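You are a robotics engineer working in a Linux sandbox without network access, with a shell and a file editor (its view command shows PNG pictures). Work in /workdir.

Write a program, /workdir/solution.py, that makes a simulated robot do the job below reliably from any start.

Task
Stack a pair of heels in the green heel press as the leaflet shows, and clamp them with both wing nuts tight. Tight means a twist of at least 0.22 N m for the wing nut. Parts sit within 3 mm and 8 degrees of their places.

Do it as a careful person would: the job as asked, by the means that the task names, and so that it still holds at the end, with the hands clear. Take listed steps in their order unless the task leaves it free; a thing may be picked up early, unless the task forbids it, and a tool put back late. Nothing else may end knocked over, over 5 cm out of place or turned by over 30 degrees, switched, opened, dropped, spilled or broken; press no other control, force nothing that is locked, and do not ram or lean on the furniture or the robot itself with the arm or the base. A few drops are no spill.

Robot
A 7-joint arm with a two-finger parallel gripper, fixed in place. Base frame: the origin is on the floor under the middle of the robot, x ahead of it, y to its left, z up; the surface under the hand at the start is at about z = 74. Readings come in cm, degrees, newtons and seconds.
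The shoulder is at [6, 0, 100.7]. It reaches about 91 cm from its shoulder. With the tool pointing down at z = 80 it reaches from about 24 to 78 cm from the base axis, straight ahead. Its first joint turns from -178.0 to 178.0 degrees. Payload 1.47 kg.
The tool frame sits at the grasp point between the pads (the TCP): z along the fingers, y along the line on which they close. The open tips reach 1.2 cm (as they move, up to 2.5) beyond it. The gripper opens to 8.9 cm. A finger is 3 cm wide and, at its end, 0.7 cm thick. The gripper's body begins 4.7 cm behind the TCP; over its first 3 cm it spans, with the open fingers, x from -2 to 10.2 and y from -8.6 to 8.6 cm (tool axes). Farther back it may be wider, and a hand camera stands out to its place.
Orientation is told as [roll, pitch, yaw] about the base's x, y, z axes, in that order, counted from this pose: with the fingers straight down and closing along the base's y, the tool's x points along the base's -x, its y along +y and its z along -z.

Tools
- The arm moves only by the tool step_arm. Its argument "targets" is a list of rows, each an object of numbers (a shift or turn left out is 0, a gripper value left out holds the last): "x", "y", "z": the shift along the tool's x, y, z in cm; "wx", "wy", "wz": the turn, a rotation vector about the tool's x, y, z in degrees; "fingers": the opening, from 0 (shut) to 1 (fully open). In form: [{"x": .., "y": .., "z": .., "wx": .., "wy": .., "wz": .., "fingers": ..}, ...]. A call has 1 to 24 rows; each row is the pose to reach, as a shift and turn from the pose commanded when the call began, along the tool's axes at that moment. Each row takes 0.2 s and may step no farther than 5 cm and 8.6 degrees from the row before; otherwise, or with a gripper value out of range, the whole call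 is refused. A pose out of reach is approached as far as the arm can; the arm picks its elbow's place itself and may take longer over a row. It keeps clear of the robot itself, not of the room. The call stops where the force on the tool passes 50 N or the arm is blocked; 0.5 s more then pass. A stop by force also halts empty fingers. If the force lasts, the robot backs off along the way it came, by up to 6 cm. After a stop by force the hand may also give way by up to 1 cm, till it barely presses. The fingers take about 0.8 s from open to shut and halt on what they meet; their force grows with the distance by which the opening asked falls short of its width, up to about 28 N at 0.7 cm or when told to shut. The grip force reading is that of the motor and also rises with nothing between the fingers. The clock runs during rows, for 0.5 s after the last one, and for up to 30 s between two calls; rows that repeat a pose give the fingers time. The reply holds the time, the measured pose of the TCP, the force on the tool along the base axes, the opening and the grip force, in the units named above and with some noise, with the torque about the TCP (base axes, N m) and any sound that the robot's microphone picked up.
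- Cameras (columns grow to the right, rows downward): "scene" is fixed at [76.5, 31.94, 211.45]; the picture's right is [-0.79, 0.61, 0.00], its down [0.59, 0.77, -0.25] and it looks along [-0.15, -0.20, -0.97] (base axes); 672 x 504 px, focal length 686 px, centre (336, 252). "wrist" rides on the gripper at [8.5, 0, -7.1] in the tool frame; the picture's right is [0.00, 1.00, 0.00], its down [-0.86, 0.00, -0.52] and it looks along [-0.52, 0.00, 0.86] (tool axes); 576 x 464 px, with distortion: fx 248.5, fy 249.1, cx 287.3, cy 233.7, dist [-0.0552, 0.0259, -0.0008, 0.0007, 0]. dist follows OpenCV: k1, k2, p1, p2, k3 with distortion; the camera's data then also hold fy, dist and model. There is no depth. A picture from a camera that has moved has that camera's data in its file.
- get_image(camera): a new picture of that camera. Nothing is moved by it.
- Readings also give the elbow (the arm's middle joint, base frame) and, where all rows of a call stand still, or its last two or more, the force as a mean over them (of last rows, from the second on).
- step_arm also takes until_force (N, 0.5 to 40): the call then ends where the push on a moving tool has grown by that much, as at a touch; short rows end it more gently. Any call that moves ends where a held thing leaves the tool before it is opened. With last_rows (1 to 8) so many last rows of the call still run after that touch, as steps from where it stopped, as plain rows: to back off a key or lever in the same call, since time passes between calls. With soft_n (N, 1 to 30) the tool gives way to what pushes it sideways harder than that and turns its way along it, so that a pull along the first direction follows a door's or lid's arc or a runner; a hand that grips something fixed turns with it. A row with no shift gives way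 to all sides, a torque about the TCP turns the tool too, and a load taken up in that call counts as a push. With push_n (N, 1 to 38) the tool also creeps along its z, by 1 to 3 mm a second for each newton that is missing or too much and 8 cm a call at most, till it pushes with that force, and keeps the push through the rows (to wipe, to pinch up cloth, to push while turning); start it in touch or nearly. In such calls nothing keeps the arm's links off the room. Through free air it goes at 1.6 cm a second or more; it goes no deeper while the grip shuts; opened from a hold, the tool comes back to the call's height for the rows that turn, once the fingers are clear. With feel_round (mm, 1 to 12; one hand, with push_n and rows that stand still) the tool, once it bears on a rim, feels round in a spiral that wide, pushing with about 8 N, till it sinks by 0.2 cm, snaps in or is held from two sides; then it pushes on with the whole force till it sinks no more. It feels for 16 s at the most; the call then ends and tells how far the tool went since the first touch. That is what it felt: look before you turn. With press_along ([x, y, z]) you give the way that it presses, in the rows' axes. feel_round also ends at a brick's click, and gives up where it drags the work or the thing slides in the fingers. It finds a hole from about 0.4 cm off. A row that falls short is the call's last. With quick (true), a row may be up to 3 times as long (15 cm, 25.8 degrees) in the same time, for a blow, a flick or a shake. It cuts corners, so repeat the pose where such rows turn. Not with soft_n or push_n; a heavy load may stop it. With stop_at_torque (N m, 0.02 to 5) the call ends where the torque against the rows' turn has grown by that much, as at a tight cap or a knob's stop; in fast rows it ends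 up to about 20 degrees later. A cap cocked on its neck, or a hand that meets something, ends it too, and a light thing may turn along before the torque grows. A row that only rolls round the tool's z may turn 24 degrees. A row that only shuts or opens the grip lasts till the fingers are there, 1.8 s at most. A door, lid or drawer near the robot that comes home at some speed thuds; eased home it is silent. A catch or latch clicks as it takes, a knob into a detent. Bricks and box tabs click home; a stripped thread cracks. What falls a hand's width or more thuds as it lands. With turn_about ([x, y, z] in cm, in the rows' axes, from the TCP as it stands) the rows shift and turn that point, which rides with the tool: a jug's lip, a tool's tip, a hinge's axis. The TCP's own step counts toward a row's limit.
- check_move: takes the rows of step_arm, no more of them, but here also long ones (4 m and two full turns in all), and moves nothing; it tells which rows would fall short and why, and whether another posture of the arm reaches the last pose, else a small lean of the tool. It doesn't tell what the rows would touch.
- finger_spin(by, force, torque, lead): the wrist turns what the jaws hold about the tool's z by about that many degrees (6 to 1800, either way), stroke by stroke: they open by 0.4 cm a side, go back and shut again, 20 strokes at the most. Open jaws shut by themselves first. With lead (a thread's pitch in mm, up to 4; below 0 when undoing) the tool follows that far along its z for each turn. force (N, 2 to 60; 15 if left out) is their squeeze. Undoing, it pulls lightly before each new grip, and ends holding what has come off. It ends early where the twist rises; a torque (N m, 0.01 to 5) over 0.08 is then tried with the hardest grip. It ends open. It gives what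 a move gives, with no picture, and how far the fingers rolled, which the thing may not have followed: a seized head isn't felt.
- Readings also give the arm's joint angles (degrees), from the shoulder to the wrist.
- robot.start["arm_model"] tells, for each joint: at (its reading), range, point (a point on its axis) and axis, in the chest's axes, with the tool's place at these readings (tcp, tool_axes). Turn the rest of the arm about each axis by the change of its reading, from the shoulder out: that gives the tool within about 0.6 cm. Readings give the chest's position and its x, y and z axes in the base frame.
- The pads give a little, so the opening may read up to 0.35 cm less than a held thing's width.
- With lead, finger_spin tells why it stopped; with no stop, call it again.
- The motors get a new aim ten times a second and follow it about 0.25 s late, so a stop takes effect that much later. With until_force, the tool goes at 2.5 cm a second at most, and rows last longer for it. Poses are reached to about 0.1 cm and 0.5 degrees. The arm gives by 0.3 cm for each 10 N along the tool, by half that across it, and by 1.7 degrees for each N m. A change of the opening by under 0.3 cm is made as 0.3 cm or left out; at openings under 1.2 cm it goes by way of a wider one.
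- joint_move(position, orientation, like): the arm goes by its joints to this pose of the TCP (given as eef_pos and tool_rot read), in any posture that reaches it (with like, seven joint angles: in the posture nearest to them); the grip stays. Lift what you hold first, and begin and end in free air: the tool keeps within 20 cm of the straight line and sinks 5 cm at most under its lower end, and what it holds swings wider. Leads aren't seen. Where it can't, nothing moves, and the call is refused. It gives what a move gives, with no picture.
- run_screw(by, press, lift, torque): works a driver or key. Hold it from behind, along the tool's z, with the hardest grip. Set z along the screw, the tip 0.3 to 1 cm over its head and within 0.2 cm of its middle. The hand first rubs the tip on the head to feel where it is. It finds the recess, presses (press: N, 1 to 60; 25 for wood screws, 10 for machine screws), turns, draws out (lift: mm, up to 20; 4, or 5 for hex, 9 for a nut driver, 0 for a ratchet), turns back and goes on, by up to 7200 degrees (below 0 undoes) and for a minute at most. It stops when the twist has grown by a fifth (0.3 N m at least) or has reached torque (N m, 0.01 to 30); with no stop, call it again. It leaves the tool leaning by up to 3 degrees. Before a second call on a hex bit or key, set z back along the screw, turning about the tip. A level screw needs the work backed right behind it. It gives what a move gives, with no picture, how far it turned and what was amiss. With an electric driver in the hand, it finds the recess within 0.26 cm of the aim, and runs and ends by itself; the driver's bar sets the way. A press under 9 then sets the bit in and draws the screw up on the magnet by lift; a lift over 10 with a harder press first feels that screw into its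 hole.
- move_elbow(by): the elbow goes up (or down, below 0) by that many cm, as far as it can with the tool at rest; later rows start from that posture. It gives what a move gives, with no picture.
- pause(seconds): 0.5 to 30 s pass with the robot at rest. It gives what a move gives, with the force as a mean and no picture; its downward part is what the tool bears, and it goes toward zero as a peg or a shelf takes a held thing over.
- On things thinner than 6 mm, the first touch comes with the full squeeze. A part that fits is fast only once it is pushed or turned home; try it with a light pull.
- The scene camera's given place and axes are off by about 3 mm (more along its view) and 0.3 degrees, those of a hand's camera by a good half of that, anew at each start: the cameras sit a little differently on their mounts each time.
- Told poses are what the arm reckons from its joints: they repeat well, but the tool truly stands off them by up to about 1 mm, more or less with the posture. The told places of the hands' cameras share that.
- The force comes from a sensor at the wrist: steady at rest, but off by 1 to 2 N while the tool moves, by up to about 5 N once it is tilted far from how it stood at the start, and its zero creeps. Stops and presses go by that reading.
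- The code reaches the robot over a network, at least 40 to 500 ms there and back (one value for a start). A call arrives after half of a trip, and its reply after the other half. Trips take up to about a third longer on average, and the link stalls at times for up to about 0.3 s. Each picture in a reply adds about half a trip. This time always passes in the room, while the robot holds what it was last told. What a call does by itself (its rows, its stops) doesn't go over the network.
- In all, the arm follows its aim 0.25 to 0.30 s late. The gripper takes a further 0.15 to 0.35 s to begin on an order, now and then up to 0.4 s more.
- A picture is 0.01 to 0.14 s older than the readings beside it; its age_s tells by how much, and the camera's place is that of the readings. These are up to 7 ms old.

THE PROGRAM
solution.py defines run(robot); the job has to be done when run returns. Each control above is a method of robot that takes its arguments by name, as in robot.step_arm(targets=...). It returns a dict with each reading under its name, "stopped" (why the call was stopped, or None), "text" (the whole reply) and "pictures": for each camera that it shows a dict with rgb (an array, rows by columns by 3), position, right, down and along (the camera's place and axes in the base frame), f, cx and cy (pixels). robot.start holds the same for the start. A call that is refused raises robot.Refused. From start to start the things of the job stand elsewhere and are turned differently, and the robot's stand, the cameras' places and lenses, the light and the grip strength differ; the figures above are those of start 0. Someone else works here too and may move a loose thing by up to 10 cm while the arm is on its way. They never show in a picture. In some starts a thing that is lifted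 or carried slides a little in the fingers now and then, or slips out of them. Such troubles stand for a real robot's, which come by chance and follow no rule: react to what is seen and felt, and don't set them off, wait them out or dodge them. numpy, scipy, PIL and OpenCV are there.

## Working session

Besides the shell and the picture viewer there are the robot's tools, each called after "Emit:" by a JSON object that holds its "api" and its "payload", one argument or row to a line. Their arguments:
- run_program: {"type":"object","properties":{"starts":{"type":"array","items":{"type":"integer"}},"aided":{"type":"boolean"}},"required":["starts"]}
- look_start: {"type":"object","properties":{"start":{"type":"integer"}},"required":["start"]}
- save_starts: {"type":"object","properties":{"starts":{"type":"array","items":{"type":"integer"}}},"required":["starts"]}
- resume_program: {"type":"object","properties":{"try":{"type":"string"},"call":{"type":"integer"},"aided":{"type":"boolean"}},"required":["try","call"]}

Start 0 reads:
time: 0.0
eef_pos: [35.9, 15.54, 111.85]
tool_rot: [0.0, 0.0, 0.0]
wrist_force: [0.0, 0.0, 0.0]
wrist_torque: [0.0, 0.0, 0.0]
grip_width: 8.89
finger_force: 0.1
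joint angles: [65.6, -30.7, -26.8, 116.7, -13.4, 91.2, -138.2]
elbow: [3.69, -10.91, 128.3]
chest position: [0.0, -0.0, 100.71]
chest axes: [[1.0, 0.0, 0.0], [0.0, 1.0, 0.0], [0.0, 0.0, 1.0]]
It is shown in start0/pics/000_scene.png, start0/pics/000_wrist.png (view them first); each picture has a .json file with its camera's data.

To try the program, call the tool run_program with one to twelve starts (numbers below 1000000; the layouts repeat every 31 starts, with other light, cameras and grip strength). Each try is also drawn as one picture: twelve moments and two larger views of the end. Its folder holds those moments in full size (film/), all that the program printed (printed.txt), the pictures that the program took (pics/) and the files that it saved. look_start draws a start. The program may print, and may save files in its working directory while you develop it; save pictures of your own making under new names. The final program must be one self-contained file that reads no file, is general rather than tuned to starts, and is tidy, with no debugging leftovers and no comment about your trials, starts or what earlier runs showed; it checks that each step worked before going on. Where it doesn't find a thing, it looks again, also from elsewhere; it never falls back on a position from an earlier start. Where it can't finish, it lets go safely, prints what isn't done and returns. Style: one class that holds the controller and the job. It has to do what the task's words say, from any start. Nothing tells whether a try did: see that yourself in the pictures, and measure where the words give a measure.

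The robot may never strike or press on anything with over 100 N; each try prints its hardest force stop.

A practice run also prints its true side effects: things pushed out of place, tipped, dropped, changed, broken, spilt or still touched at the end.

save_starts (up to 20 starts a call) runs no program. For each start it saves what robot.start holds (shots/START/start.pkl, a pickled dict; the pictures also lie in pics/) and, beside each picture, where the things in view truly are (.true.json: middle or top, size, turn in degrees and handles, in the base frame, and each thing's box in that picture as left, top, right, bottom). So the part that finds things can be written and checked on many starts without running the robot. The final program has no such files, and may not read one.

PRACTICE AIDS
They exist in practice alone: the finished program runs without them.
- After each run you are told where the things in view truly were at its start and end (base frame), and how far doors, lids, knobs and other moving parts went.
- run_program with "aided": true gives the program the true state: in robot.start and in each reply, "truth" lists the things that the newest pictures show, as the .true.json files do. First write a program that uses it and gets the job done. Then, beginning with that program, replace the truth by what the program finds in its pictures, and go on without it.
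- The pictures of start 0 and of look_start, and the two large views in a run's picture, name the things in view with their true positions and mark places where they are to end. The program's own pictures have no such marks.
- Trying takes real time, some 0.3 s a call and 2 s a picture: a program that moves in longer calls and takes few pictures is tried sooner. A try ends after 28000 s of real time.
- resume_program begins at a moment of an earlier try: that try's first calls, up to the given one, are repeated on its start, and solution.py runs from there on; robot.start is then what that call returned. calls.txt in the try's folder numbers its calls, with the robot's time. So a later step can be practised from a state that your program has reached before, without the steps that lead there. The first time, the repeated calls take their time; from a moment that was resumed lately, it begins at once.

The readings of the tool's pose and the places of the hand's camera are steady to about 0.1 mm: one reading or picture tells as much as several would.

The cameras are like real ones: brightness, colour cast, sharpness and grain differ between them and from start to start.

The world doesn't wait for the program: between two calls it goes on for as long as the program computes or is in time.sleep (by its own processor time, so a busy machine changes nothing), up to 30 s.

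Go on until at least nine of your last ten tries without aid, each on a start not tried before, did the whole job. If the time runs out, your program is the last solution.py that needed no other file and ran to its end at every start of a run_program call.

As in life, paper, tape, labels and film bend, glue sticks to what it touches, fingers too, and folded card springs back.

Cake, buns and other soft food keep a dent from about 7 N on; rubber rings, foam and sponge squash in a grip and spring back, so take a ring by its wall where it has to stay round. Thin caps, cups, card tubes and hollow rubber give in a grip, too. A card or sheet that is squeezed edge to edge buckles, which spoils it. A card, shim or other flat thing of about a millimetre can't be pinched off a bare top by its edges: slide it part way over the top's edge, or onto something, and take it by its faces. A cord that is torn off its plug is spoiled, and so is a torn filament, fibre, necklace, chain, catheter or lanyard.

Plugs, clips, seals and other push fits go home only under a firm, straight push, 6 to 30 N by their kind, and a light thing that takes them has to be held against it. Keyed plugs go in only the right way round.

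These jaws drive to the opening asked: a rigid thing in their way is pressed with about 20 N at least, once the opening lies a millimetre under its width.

```bash
cd /workdir; ls -laR . | head -50; cat start0/pics/*.json; nproc; free -g; python3 -V
```

```text
.:
total 16
drwxr-xr-x  4 agent agent 4096 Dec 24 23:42 .
drwxr-xr-x 22 root  root  4096 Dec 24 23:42 ..
drwxr-xr-x  2 agent agent 4096 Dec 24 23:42 pics
drwxr-xr-x  3 agent agent 4096 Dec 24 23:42 start0

./pics:
total 8
drwxr-xr-x 2 agent agent 4096 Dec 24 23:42 .
drwxr-xr-x 4 agent agent 4096 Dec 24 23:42 ..

./start0:
total 12
drwxr-xr-x 3 agent agent 4096 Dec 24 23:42 .
drwxr-xr-x 4 agent agent 4096 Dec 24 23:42 ..
drwxr-xr-x 2 agent agent 4096 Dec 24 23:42 pics

./start0/pics:
total 1044
drwxr-xr-x 2 agent agent   4096 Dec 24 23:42 .
drwxr-xr-x 3 agent agent   4096 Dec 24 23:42 ..
-rw-r--r-- 1 agent agent    195 Jan  1  1970 000_scene.json
-rw-r--r-- 1 agent agent 621042 Jan  1  1970 000_scene.png
-rw-r--r-- 1 agent agent    272 Jan  1  1970 000_wrist.json
-rw-r--r-- 1 agent agent 428039 Jan  1  1970 000_wrist.png
{"position": [76.5, 31.94, 211.45], "right": [-0.7935, 0.6086, 0.0], "down": [0.5892, 0.7683, -0.2502], "along": [-0.1522, -0.1985, -0.9682], "f": 686.1, "cx": 336.0, "cy": 252.0, "age_s": 0.108}{"position": [27.44, 15.61, 118.96], "right": [-0.0013, 1.0, 0.0017], "down": [0.8556, 0.0002, 0.5177], "along": [0.5177, 0.0022, -0.8556], "f": 248.5, "cx": 287.3, "cy": 233.7, "fy": 249.1, "dist": [-0.0552, 0.0259, -0.0008, 0.0007, 0], "model": "radial", "age_s": 0.041}2
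               total        used        free      shared  buff/cache   available
Mem:               3           0           3           0           0           3
Swap:              0           0           0
Python 3.13.15
```

View /workdir/start0/pics/000_scene.png

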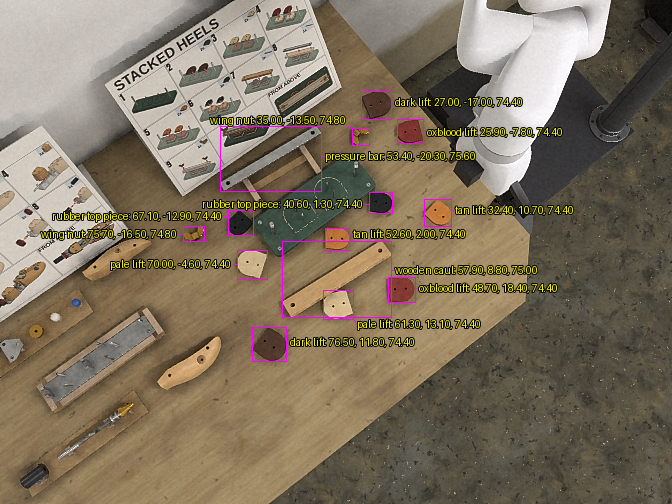

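View /workdir/start0/pics/000_wrist.png

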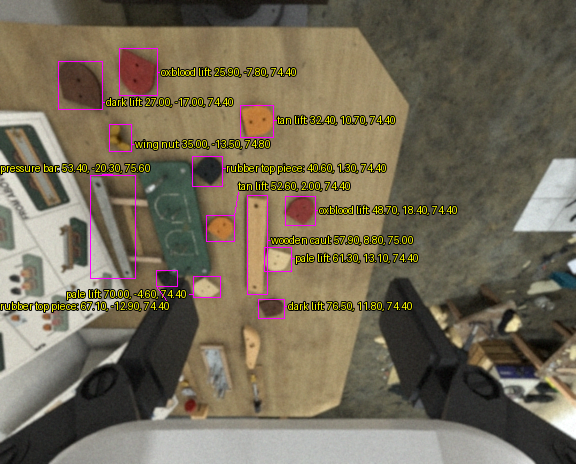

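Emit:
{"api": "save_starts", "payload": {
  "starts": [0,1,2,3,4,5,6,7,8,9,10,11,12,13,14,15,16,17,18,19]
}}

```text
shots/0: start.pkl, pics/000_scene.true.json, pics/000_wrist.true.json
shots/1: start.pkl, pics/000_scene.true.json, pics/000_wrist.true.json
shots/2: start.pkl, pics/000_scene.true.json, pics/000_wrist.true.json
shots/3: start.pkl, pics/000_scene.true.json, pics/000_wrist.true.json
shots/4: start.pkl, pics/000_scene.true.json, pics/000_wrist.true.json
shots/5: start.pkl, pics/000_scene.true.json, pics/000_wrist.true.json
shots/6: start.pkl, pics/000_scene.true.json, pics/000_wrist.true.json
shots/7: start.pkl, pics/000_scene.true.json, pics/000_wrist.true.json
shots/8: start.pkl, pics/000_scene.true.json, pics/000_wrist.true.json
shots/9: start.pkl, pics/000_scene.true.json, pics/000_wrist.true.json
shots/10: start.pkl, pics/000_scene.true.json, pics/000_wrist.true.json
shots/11: start.pkl, pics/000_scene.true.json, pics/000_wrist.true.json
shots/12: start.pkl, pics/000_scene.true.json, pics/000_wrist.true.json
shots/13: start.pkl, pics/000_scene.true.json, pics/000_wrist.true.json
shots/14: start.pkl, pics/000_scene.true.json, pics/000_wrist.true.json
shots/15: start.pkl, pics/000_scene.true.json, pics/000_wrist.true.json
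shots/16: start.pkl, pics/000_scene.true.json, pics/000_wrist.true.json
shots/17: start.pkl, pics/000_scene.true.json, pics/000_wrist.true.json
shots/18: start.pkl, pics/000_scene.true.json, pics/000_wrist.true.json
shots/19: start.pkl, pics/000_scene.true.json, pics/000_wrist.true.json
```

Emit:
{"api": "look_start", "payload": {
  "start": 1
}}

```text
time: 0.0
eef_pos: [36.93, -27.87, 109.64]
tool_rot: [0.0, 0.0, 0.0]
wrist_force: [0.0, 0.0, 0.0]
wrist_torque: [0.0, 0.0, 0.0]
grip_width: 8.88
finger_force: 0.1
joint angles: [-34.7, -11.9, -6.4, 108.2, -1.3, 83.6, 139.1]
elbow: [4.89, -0.0, 130.41]
chest position: [0.01, -0.01, 100.69]
chest axes: [[1.0, 0.0004, 0.0], [-0.0004, 1.0, 0.0], [0.0, 0.0, 1.0]]
pictures: runs/002_start1/pics/000_scene.png, runs/002_start1/pics/000_wrist.png
```

```bash
cd /workdir; cat shots/0/pics/000_scene.true.json; echo; python3 -c "
import pickle
s=pickle.load(open('shots/0/start.pkl','rb'))
for k,v in s.items():
    if k=='pictures':
        for c,p in v.items(): print(c,{a:(b if a!='rgb' else b.shape) for a,b in p.items()})
    else: print(k,v)
"; pip list 2>/dev/null
```

```text
{"time_s": 0.0, "things": [{"name": "dark lift", "centre": [76.5, 11.8, 74.4], "size": [5.8, 5.8, 0.8], "yaw": 18.0, "tilt": 0, "foot_top_z": [74.0, 74.8], "box": [252, 327, 286, 361]}, {"name": "dark lift", "centre": [27.0, -17.0, 74.4], "size": [5.8, 5.8, 0.8], "yaw": 73.0, "tilt": 0, "foot_top_z": [74.0, 74.8], "box": [361, 91, 391, 119]}, {"name": "pale lift", "centre": [61.3, 13.1, 74.4], "size": [5.4, 5.5, 0.8], "yaw": -110.0, "tilt": 0, "foot_top_z": [74.0, 74.8], "box": [323, 290, 353, 319]}, {"name": "pale lift", "centre": [70.0, -4.6, 74.4], "size": [5.4, 5.5, 0.8], "yaw": -142.0, "tilt": 0, "foot_top_z": [74.0, 74.8], "box": [237, 250, 267, 279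]}, {"name": "oxblood lift", "centre": [25.9, -7.8, 74.4], "size": [5.0, 5.2, 0.8], "yaw": -116.0, "tilt": 0, "foot_top_z": [74.0, 74.8], "box": [397, 119, 423, 143]}, {"name": "oxblood lift", "centre": [48.7, 18.4, 74.4], "size": [5.0, 5.2, 0.8], "yaw": 57.0, "tilt": 0, "foot_top_z": [74.0, 74.8], "box": [388, 277, 415, 302]}, {"name": "tan lift", "centre": [52.6, 2.0, 74.4], "size": [4.6, 4.9, 0.8], "yaw": 49.0, "tilt": 0, "foot_top_z": [74.0, 74.8], "box": [325, 228, 349, 250]}, {"name": "tan lift", "centre": [32.4, 10.7, 74.4], "size": [4.6, 4.9, 0.8], "yaw": 11.0, "tilt": 0, "foot_top_z": [74.0, 74.8], "box": [424, 199, 451, 226]}, {"name": "rubber top piece", "centre": [67.1, -12.9, 74.4], "size": [4.3, 4.7, 0.8], "yaw": -78.0, "tilt": 0, "foot_top_z": [74.0, 74.8], "box": [228, 210, 253, 235]}, {"name": "rubber top piece", "centre": [40.6, 1.3, 74.4], "size": [4.3, 4.7, 0.8], "yaw": 46.0, "tilt": 0, "foot_top_z": [74.0, 74.8], "box": [369, 192, 392, 213]}, {"name": "wooden caul", "centre": [57.9, 8.8, 75.0], "size": [24.0, 3.6, 1.2], "yaw": -5.0, "tilt": 13, "foot_top_z": [74.0, 76.0], "box": [282, 241, 391, 317]}, {"name": "pressure bar", "centre": [53.4, -20.3, 75.6], "size": [24.0, 2.0, 0.8], "yaw": 176.0, "tilt": 0, "foot_top_z": [75.2, 76.0], "box": [220, 126, 321, 191]}, {"name": "wing nut", "centre": [75.7, -16.5, 74.8], "size": [4.4, 1.7, 2.3], "yaw": -10.0, "tilt": 90, "foot_top_z": [74.0, 75.7], "box": [183, 226, 204, 241]}, {"name": "wing nut", "centre": [35.0, -13.5, 74.8], "size": [4.4, 1.7, 2.3], "yaw": -168.0, "tilt": 90, "foot_top_z": [74.0, 75.7], "box": [352, 128, 369, 145]}]}
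stopped None
text time: 0.0
eef_pos: [35.9, 15.54, 111.85]
tool_rot: [0.0, 0.0, 0.0]
wrist_force: [0.0, 0.0, 0.0]
wrist_torque: [0.0, 0.0, 0.0]
grip_width: 8.89
finger_force: 0.1
joint angles: [65.6, -30.7, -26.8, 116.7, -13.4, 91.2, -138.2]
elbow: [3.69, -10.91, 128.3]
chest position: [0.0, -0.0, 100.71]
chest axes: [[1.0, 0.0, 0.0], [0.0, 1.0, 0.0], [0.0, 0.0, 1.0]]
time 0.0
eef_pos [35.9, 15.54, 111.85]
tool_rot [0.0, 0.0, 0.0]
wrist_force [0.0, 0.0, 0.0]
wrist_torque [0.0, 0.0, 0.0]
grip_width 8.89
finger_force 0.1
joint angles [65.6, -30.7, -26.8, 116.7, -13.4, 91.2, -138.2]
elbow [3.69, -10.91, 128.3]
chest position [0.0, -0.0, 100.71]
chest axes [[1.0, 0.0, 0.0], [0.0, 1.0, 0.0], [0.0, 0.0, 1.0]]
scene {'position': array([ 76.5 ,  31.94, 211.45]), 'right': array([-0.7935,  0.6086,  0.    ]), 'down': array([ 0.5892,  0.7683, -0.2502]), 'along': array([-0.1522, -0.1985, -0.9682]), 'f': 686.1, 'cx': 336.0, 'cy': 252.0, 'age_s': 0.108, 'rgb': (504, 672, 3)}
wrist {'position': array([ 27.44,  15.61, 118.96]), 'right': array([-0.0013,  1.    ,  0.0017]), 'down': array([8.556e-01, 2.000e-04, 5.177e-01]), 'along': array([ 0.5177,  0.0022, -0.8556]), 'f': 248.5, 'cx': 287.3, 'cy': 233.7, 'fy': 249.1, 'dist': array([-0.0552,  0.0259, -0.0008,  0.0007,  0.    ]), 'model': 'radial', 'age_s': 0.041, 'rgb': (464, 576, 3)}
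arm_model {'at': [65.63, -30.68, -26.84, 116.68, -13.35, 91.18, -138.18], 'range': [[-175.0, 175.0], [-116.0, 118.0], [-175.0, 175.0], [-3.0, 181.0], [-175.0, 175.0], [-95.0, 178.0], [-175.0, 175.0]], 'point': [[6.0, 0.0, 0.0], [6.0, 0.0, 0.0], [-0.17, -13.62, 25.2], [3.65, -10.93, 27.59], [30.24, 10.48, 35.84], [30.24, 10.48, 35.84], [35.91, 15.54, 26.14]], 'axis': [[0.0, 0.0, 1.0], [-0.9109, 0.4126, 0.0], [-0.2105, -0.4648, 0.86], [-0.6526, 0.7218, 0.2304], [0.7449, 0.6668, 0.0207], [-0.667, 0.7451, -0.0005], [0.0004, -0.0003, -1.0]], 'slides': [False, False, False, False, False, False, False], 'tcp': [35.91, 15.54, 11.16], 'tool_axes': [[-1.0, -0.0002, -0.0004], [-0.0002, 1.0, -0.0003], [0.0004, -0.0003, -1.0]]}
```

View /workdir/runs/002_start1/pics/000_scene.png

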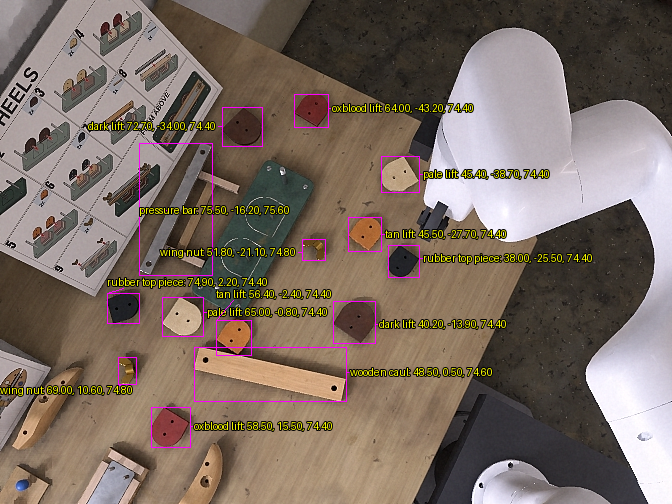

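Emit:
{"api": "save_starts", "payload": {
  "starts": [20,21,22,23,24,25,26,27,28,29,30,31]
}}

```text
shots/20: start.pkl, pics/000_scene.true.json, pics/000_wrist.true.json
shots/21: start.pkl, pics/000_scene.true.json, pics/000_wrist.true.json
shots/22: start.pkl, pics/000_scene.true.json, pics/000_wrist.true.json
shots/23: start.pkl, pics/000_scene.true.json, pics/000_wrist.true.json
shots/24: start.pkl, pics/000_scene.true.json, pics/000_wrist.true.json
shots/25: start.pkl, pics/000_scene.true.json, pics/000_wrist.true.json
shots/26: start.pkl, pics/000_scene.true.json, pics/000_wrist.true.json
shots/27: start.pkl, pics/000_scene.true.json, pics/000_wrist.true.json
shots/28: start.pkl, pics/000_scene.true.json, pics/000_wrist.true.json
shots/29: start.pkl, pics/000_scene.true.json, pics/000_wrist.true.json
shots/30: start.pkl, pics/000_scene.true.json, pics/000_wrist.true.json
shots/31: start.pkl, pics/000_scene.true.json, pics/000_wrist.true.json
```

```bash
cd /workdir; mkdir -p v; cat > mont.py <<'E'
import sys,cv2,numpy as np
def mont(files,out,cols,scale=1.0,labels=None):
    ims=[cv2.imread(f) if isinstance(f,str) else f for f in files]
    ims=[cv2.resize(i,None,fx=scale,fy=scale,interpolation=cv2.INTER_AREA if scale<1 else cv2.INTER_CUBIC) for i in ims]
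    h=max(i.shape[0] for i in ims);w=max(i.shape[1] for i in ims)
    rows=(len(ims)+cols-1)//cols
    M=np.zeros((rows*h,cols*w,3),np.uint8)
    for k,i in enumerate(ims):
        r,c=divmod(k,cols);M[r*h:r*h+i.shape[0],c*w:c*w+i.shape[1]]=i
        if labels: cv2.putText(M,str(labels[k]),(c*w+3,r*h+16),0,0.55,(0,255,255),2)
    cv2.imwrite(out,M)
E
python3 -c "
from mont import *
for j in range(0,32,9):
    r=list(range(j,min(32,j+9)))
    mont([f'shots/{i}/pics/000_scene.png' for i in r],f'v/sc{j}.png',3,0.95,r)
"
python3 - <<'E'
import json,pickle
for i in range(32):
    t=json.load(open(f'/workdir/shots/{i}/pics/000_scene.true.json'))['things']
    s=pickle.load(open(f'/workdir/shots/{i}/start.pkl','rb'))
    print(i,len(t),s['eef_pos'],s['tool_rot'],[(x['name'][:4],x['centre'],x['yaw'],x['tilt']) for x in t if x['name'] in('wooden caul','pressure bar','wing nut') or x['tilt']!=0])
E
```

```text
0 14 [35.9, 15.54, 111.85] [0.0, 0.0, 0.0] [('wood', [57.9, 8.8, 75.0], -5.0, 13), ('pres', [53.4, -20.3, 75.6], 176.0, 0), ('wing', [75.7, -16.5, 74.8], -10.0, 90), ('wing', [35.0, -13.5, 74.8], -168.0, 90)]
1 14 [36.93, -27.87, 109.64] [0.0, 0.0, 0.0] [('wood', [48.5, 0.5, 74.6], -164.0, 0), ('pres', [75.5, -16.2, 75.6], -84.0, 0), ('wing', [69.0, 10.6, 74.8], 131.0, 90), ('wing', [51.8, -21.1, 74.8], 163.0, 90)]
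2 14 [44.01, -14.25, 104.92] [0.0, 0.0, 0.0] [('wood', [12.6, -30.4, 74.6], -143.0, 0), ('pres', [31.5, -48.4, 75.6], 137.0, 0), ('wing', [52.8, -63.7, 74.8], 166.0, 90), ('wing', [48.8, -12.4, 74.8], 156.0, 90)]
3 16 [47.38, -15.25, 105.14] [0.0, 0.0, 0.0] [('wood', [57.9, 19.9, 75.0], 132.0, 2), ('pres', [52.0, -17.3, 75.6], 180.0, 0), ('wing', [65.6, -11.2, 74.8], -51.0, 90), ('wing', [40.1, -10.4, 74.8], 69.0, 90)]
4 16 [39.11, -2.67, 106.18] [0.1, 0.0, -0.1] [('wood', [62.0, -6.2, 75.8], 180.0, 0), ('pres', [62.0, -12.3, 75.6], 180.0, 0), ('wing', [77.7, 8.0, 74.8], -154.0, 90), ('wing', [48.5, 24.7, 74.8], -4.0, 90)]
5 16 [41.95, -19.44, 106.41] [0.0, 0.1, -0.1] [('wood', [69.6, 19.2, 74.6], -63.0, 0), ('pres', [51.4, -6.7, 75.6], 179.0, 0), ('wing', [63.3, -1.0, 74.8], -152.0, 90), ('wing', [25.1, -11.8, 74.8], -15.0, 90)]
6 14 [30.04, 32.84, 107.18] [0.1, -0.1, 0.0] [('wood', [57.2, -14.3, 75.8], -179.0, 0), ('pres', [57.4, -20.4, 75.6], -179.0, 0), ('wing', [80.4, 9.3, 74.8], -20.0, 90), ('wing', [39.8, -23.7, 75.2], -149.0, 0)]
7 16 [46.92, 7.34, 108.12] [-0.1, 0.0, 0.0] [('wood', [43.3, -0.4, 75.4], -178.0, 4), ('pres', [55.7, -5.6, 75.6], 178.0, 0), ('wing', [62.9, 14.6, 74.8], 172.0, 90), ('wing', [30.0, -8.7, 74.8], -118.0, 90)]
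8 14 [37.76, 10.91, 106.37] [0.0, 0.0, 0.0] [('wood', [36.4, 5.0, 75.3], 120.0, 5), ('pres', [54.6, -25.6, 75.6], -179.0, 0), ('wing', [76.4, -2.2, 74.8], -20.0, 90), ('wing', [34.8, -15.8, 74.8], 42.0, 90)]
9 16 [45.4, -12.16, 111.67] [0.0, -0.1, -0.1] [('wood', [52.0, -11.2, 75.8], 180.0, 0), ('pres', [52.0, -17.3, 75.6], 180.0, 0), ('wing', [76.0, -15.1, 74.8], -1.0, 90), ('wing', [25.8, -21.8, 74.8], -80.0, 90)]
10 16 [39.17, -1.33, 108.57] [0.0, 0.0, -0.1] [('wood', [29.5, -11.6, 75.2], 69.0, 3), ('pres', [52.0, -22.3, 75.6], 180.0, 0), ('wing', [79.8, -24.7, 74.8], 86.0, 90), ('wing', [36.7, 13.4, 74.8], -67.0, 90)]
11 16 [44.63, -12.17, 101.39] [0.0, 0.0, 0.0] [('wood', [51.3, 25.8, 75.4], -168.0, 0), ('pres', [52.4, -11.9, 75.6], 180.0, 0), ('wing', [63.7, 11.2, 74.8], 34.0, 90), ('wing', [32.6, -3.7, 74.8], -80.0, 90)]
12 16 [53.26, -3.6, 103.04] [0.1, 0.0, 0.1] [('wood', [52.6, -0.4, 74.6], -6.0, 0), ('pres', [76.6, -17.1, 75.6], -87.0, 0), ('wing', [77.4, 9.2, 74.8], -134.0, 90), ('wing', [71.4, -43.2, 74.8], 164.0, 90)]
13 15 [39.79, 27.34, 109.4] [0.0, 0.0, 0.0] [('wood', [70.1, 2.1, 75.8], -91.0, 0), ('pres', [76.2, 2.0, 75.6], -91.0, 0), ('wing', [49.2, 0.8, 74.8], -97.0, 90), ('wing', [54.5, -1.5, 74.8], 108.0, 90)]
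14 16 [45.63, 7.72, 101.47] [0.0, 0.0, 0.0] [('wood', [63.4, -9.7, 75.7], -171.0, 2), ('pres', [53.6, -16.5, 75.6], 178.0, 0), ('wing', [77.1, -19.6, 74.8], -117.0, 90), ('wing', [24.9, -11.8, 74.8], -8.0, 90)]
15 16 [47.7, -20.66, 109.52] [0.0, 0.0, 0.0] [('wood', [60.9, 12.8, 75.2], -171.0, 3), ('pres', [52.4, -16.9, 75.6], -179.0, 0), ('wing', [68.9, -3.7, 74.8], -105.0, 90), ('wing', [40.2, -8.7, 74.8], 76.0, 90)]
16 15 [37.68, 10.69, 106.26] [0.0, 0.0, 0.0] [('wood', [62.3, 23.0, 75.2], 19.0, 3), ('pres', [57.0, -12.3, 75.6], 180.0, 0), ('wing', [76.1, 0.0, 74.8], 144.0, 90), ('wing', [34.3, -12.1, 75.2], 175.0, 0)]
17 14 [27.45, -41.06, 103.93] [0.0, 0.0, 0.0] [('wood', [50.0, -31.7, 75.4], -60.0, 0), ('pres', [75.1, -14.4, 75.6], -88.0, 0), ('wing', [87.6, 6.0, 74.8], 137.0, 90), ('wing', [72.1, -44.4, 74.8], -27.0, 90)]
18 15 [44.72, 27.22, 107.01] [0.0, 0.0, 0.1] [('wood', [53.3, 20.4, 75.1], 15.0, 2), ('pres', [76.0, -2.7, 75.6], -96.0, 0), ('wing', [68.8, 34.4, 74.8], 135.0, 90), ('wing', [54.8, -26.1, 74.8], -161.0, 90)]
19 14 [40.15, 4.75, 108.08] [0.0, 0.1, 0.0] [('wood', [43.6, -1.9, 74.6], -12.0, 0), ('pres', [75.9, 2.5, 75.6], -84.0, 0), ('wing', [54.6, 8.2, 74.8], 52.0, 90), ('wing', [73.0, -24.8, 74.8], 86.0, 90)]
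20 16 [45.36, -8.98, 102.91] [0.0, -0.1, 0.0] [('wood', [53.8, 15.2, 74.6], 148.0, 0), ('pres', [50.9, -20.7, 75.6], -178.0, 0), ('wing', [81.7, -2.8, 74.8], -126.0, 90), ('wing', [23.7, -12.0, 74.8], -65.0, 90)]
21 16 [24.98, -45.65, 106.3] [-0.1, -0.1, 0.0] [('wood', [21.3, -23.0, 74.6], 56.0, 0), ('pres', [33.0, -60.2, 75.6], 138.0, 0), ('wing', [58.5, -42.4, 74.8], 43.0, 90), ('wing', [15.0, -44.3, 75.2], 165.0, 0)]
22 16 [46.23, 2.83, 110.97] [0.0, 0.1, -0.1] [('wood', [67.9, 25.9, 75.4], -151.0, 9), ('pres', [54.9, -5.7, 75.6], 179.0, 0), ('wing', [70.6, 10.2, 74.8], 97.0, 90), ('wing', [26.9, -10.2, 74.8], 95.0, 90)]
23 15 [18.9, -42.77, 103.35] [0.0, 0.0, 0.0] [('wood', [7.4, -29.0, 75.4], 127.0, 0), ('pres', [-11.8, -50.3, 75.6], 88.0, 0), ('wing', [2.0, -76.6, 74.8], 95.0, 90), ('wing', [-16.2, -20.4, 74.8], 61.0, 90)]
24 14 [41.54, -33.58, 107.41] [-0.1, 0.0, 0.1] [('wood', [41.9, -4.2, 74.6], 67.0, 0), ('pres', [76.4, -11.8, 75.6], -90.0, 0), ('wing', [74.8, 5.5, 74.8], 101.0, 90), ('wing', [53.2, -42.9, 74.8], -81.0, 90)]
25 16 [39.14, 1.29, 104.36] [0.0, 0.1, -0.1] [('wood', [62.3, -2.6, 74.6], 74.0, 0), ('pres', [77.3, -28.0, 75.6], -90.0, 0), ('wing', [72.3, -15.2, 74.8], -31.0, 90), ('wing', [71.6, -53.8, 74.8], -71.0, 90), ('cone', [50.0, 32.4, 76.6], 90.0, 90)]
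26 14 [37.92, 9.72, 111.26] [0.0, 0.0, 0.0] [('wood', [48.4, 15.3, 75.4], -161.0, 0), ('pres', [61.3, -10.1, 75.6], -176.0, 0), ('wing', [82.5, -13.1, 74.8], 148.0, 90), ('wing', [29.4, -2.0, 74.8], -26.0, 90)]
27 16 [34.78, -18.12, 110.52] [0.0, 0.0, -0.1] [('wood', [52.7, 19.0, 75.1], -11.0, 3), ('pres', [52.0, -7.3, 75.6], 180.0, 0), ('wing', [80.2, -5.3, 74.8], -137.0, 90), ('wing', [35.6, -3.0, 74.8], 15.0, 90)]
28 14 [37.89, 15.84, 111.76] [0.0, 0.1, 0.0] [('wood', [43.7, 8.2, 75.4], 142.0, 0), ('pres', [51.7, -20.0, 75.6], 178.0, 0), ('wing', [67.7, 0.9, 74.8], 15.0, 90), ('wing', [29.2, -3.2, 74.8], -1.0, 90)]
29 15 [16.11, 39.75, 103.04] [0.0, 0.0, 0.0] [('wood', [41.2, 1.3, 75.4], -7.0, 0), ('pres', [76.4, 14.5, 75.6], -88.0, 0), ('wing', [55.0, 25.7, 74.8], -83.0, 90), ('wing', [83.9, -13.9, 74.8], -156.0, 90)]
30 14 [35.67, 26.31, 111.05] [0.0, 0.0, 0.0] [('wood', [35.7, 16.1, 75.4], 178.0, 0), ('pres', [55.2, -5.4, 75.6], -174.0, 0), ('wing', [78.1, -9.8, 74.8], 143.0, 90), ('wing', [25.4, -9.9, 74.8], -54.0, 90)]
31 16 [40.92, -23.75, 104.21] [0.1, 0.0, 0.0] [('wood', [57.9, 8.8, 75.0], -5.0, 13), ('pres', [53.4, -20.3, 75.6], 176.0, 0), ('wing', [75.7, -16.5, 74.8], -10.0, 90), ('wing', [35.0, -13.5, 74.8], -168.0, 90)]
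```

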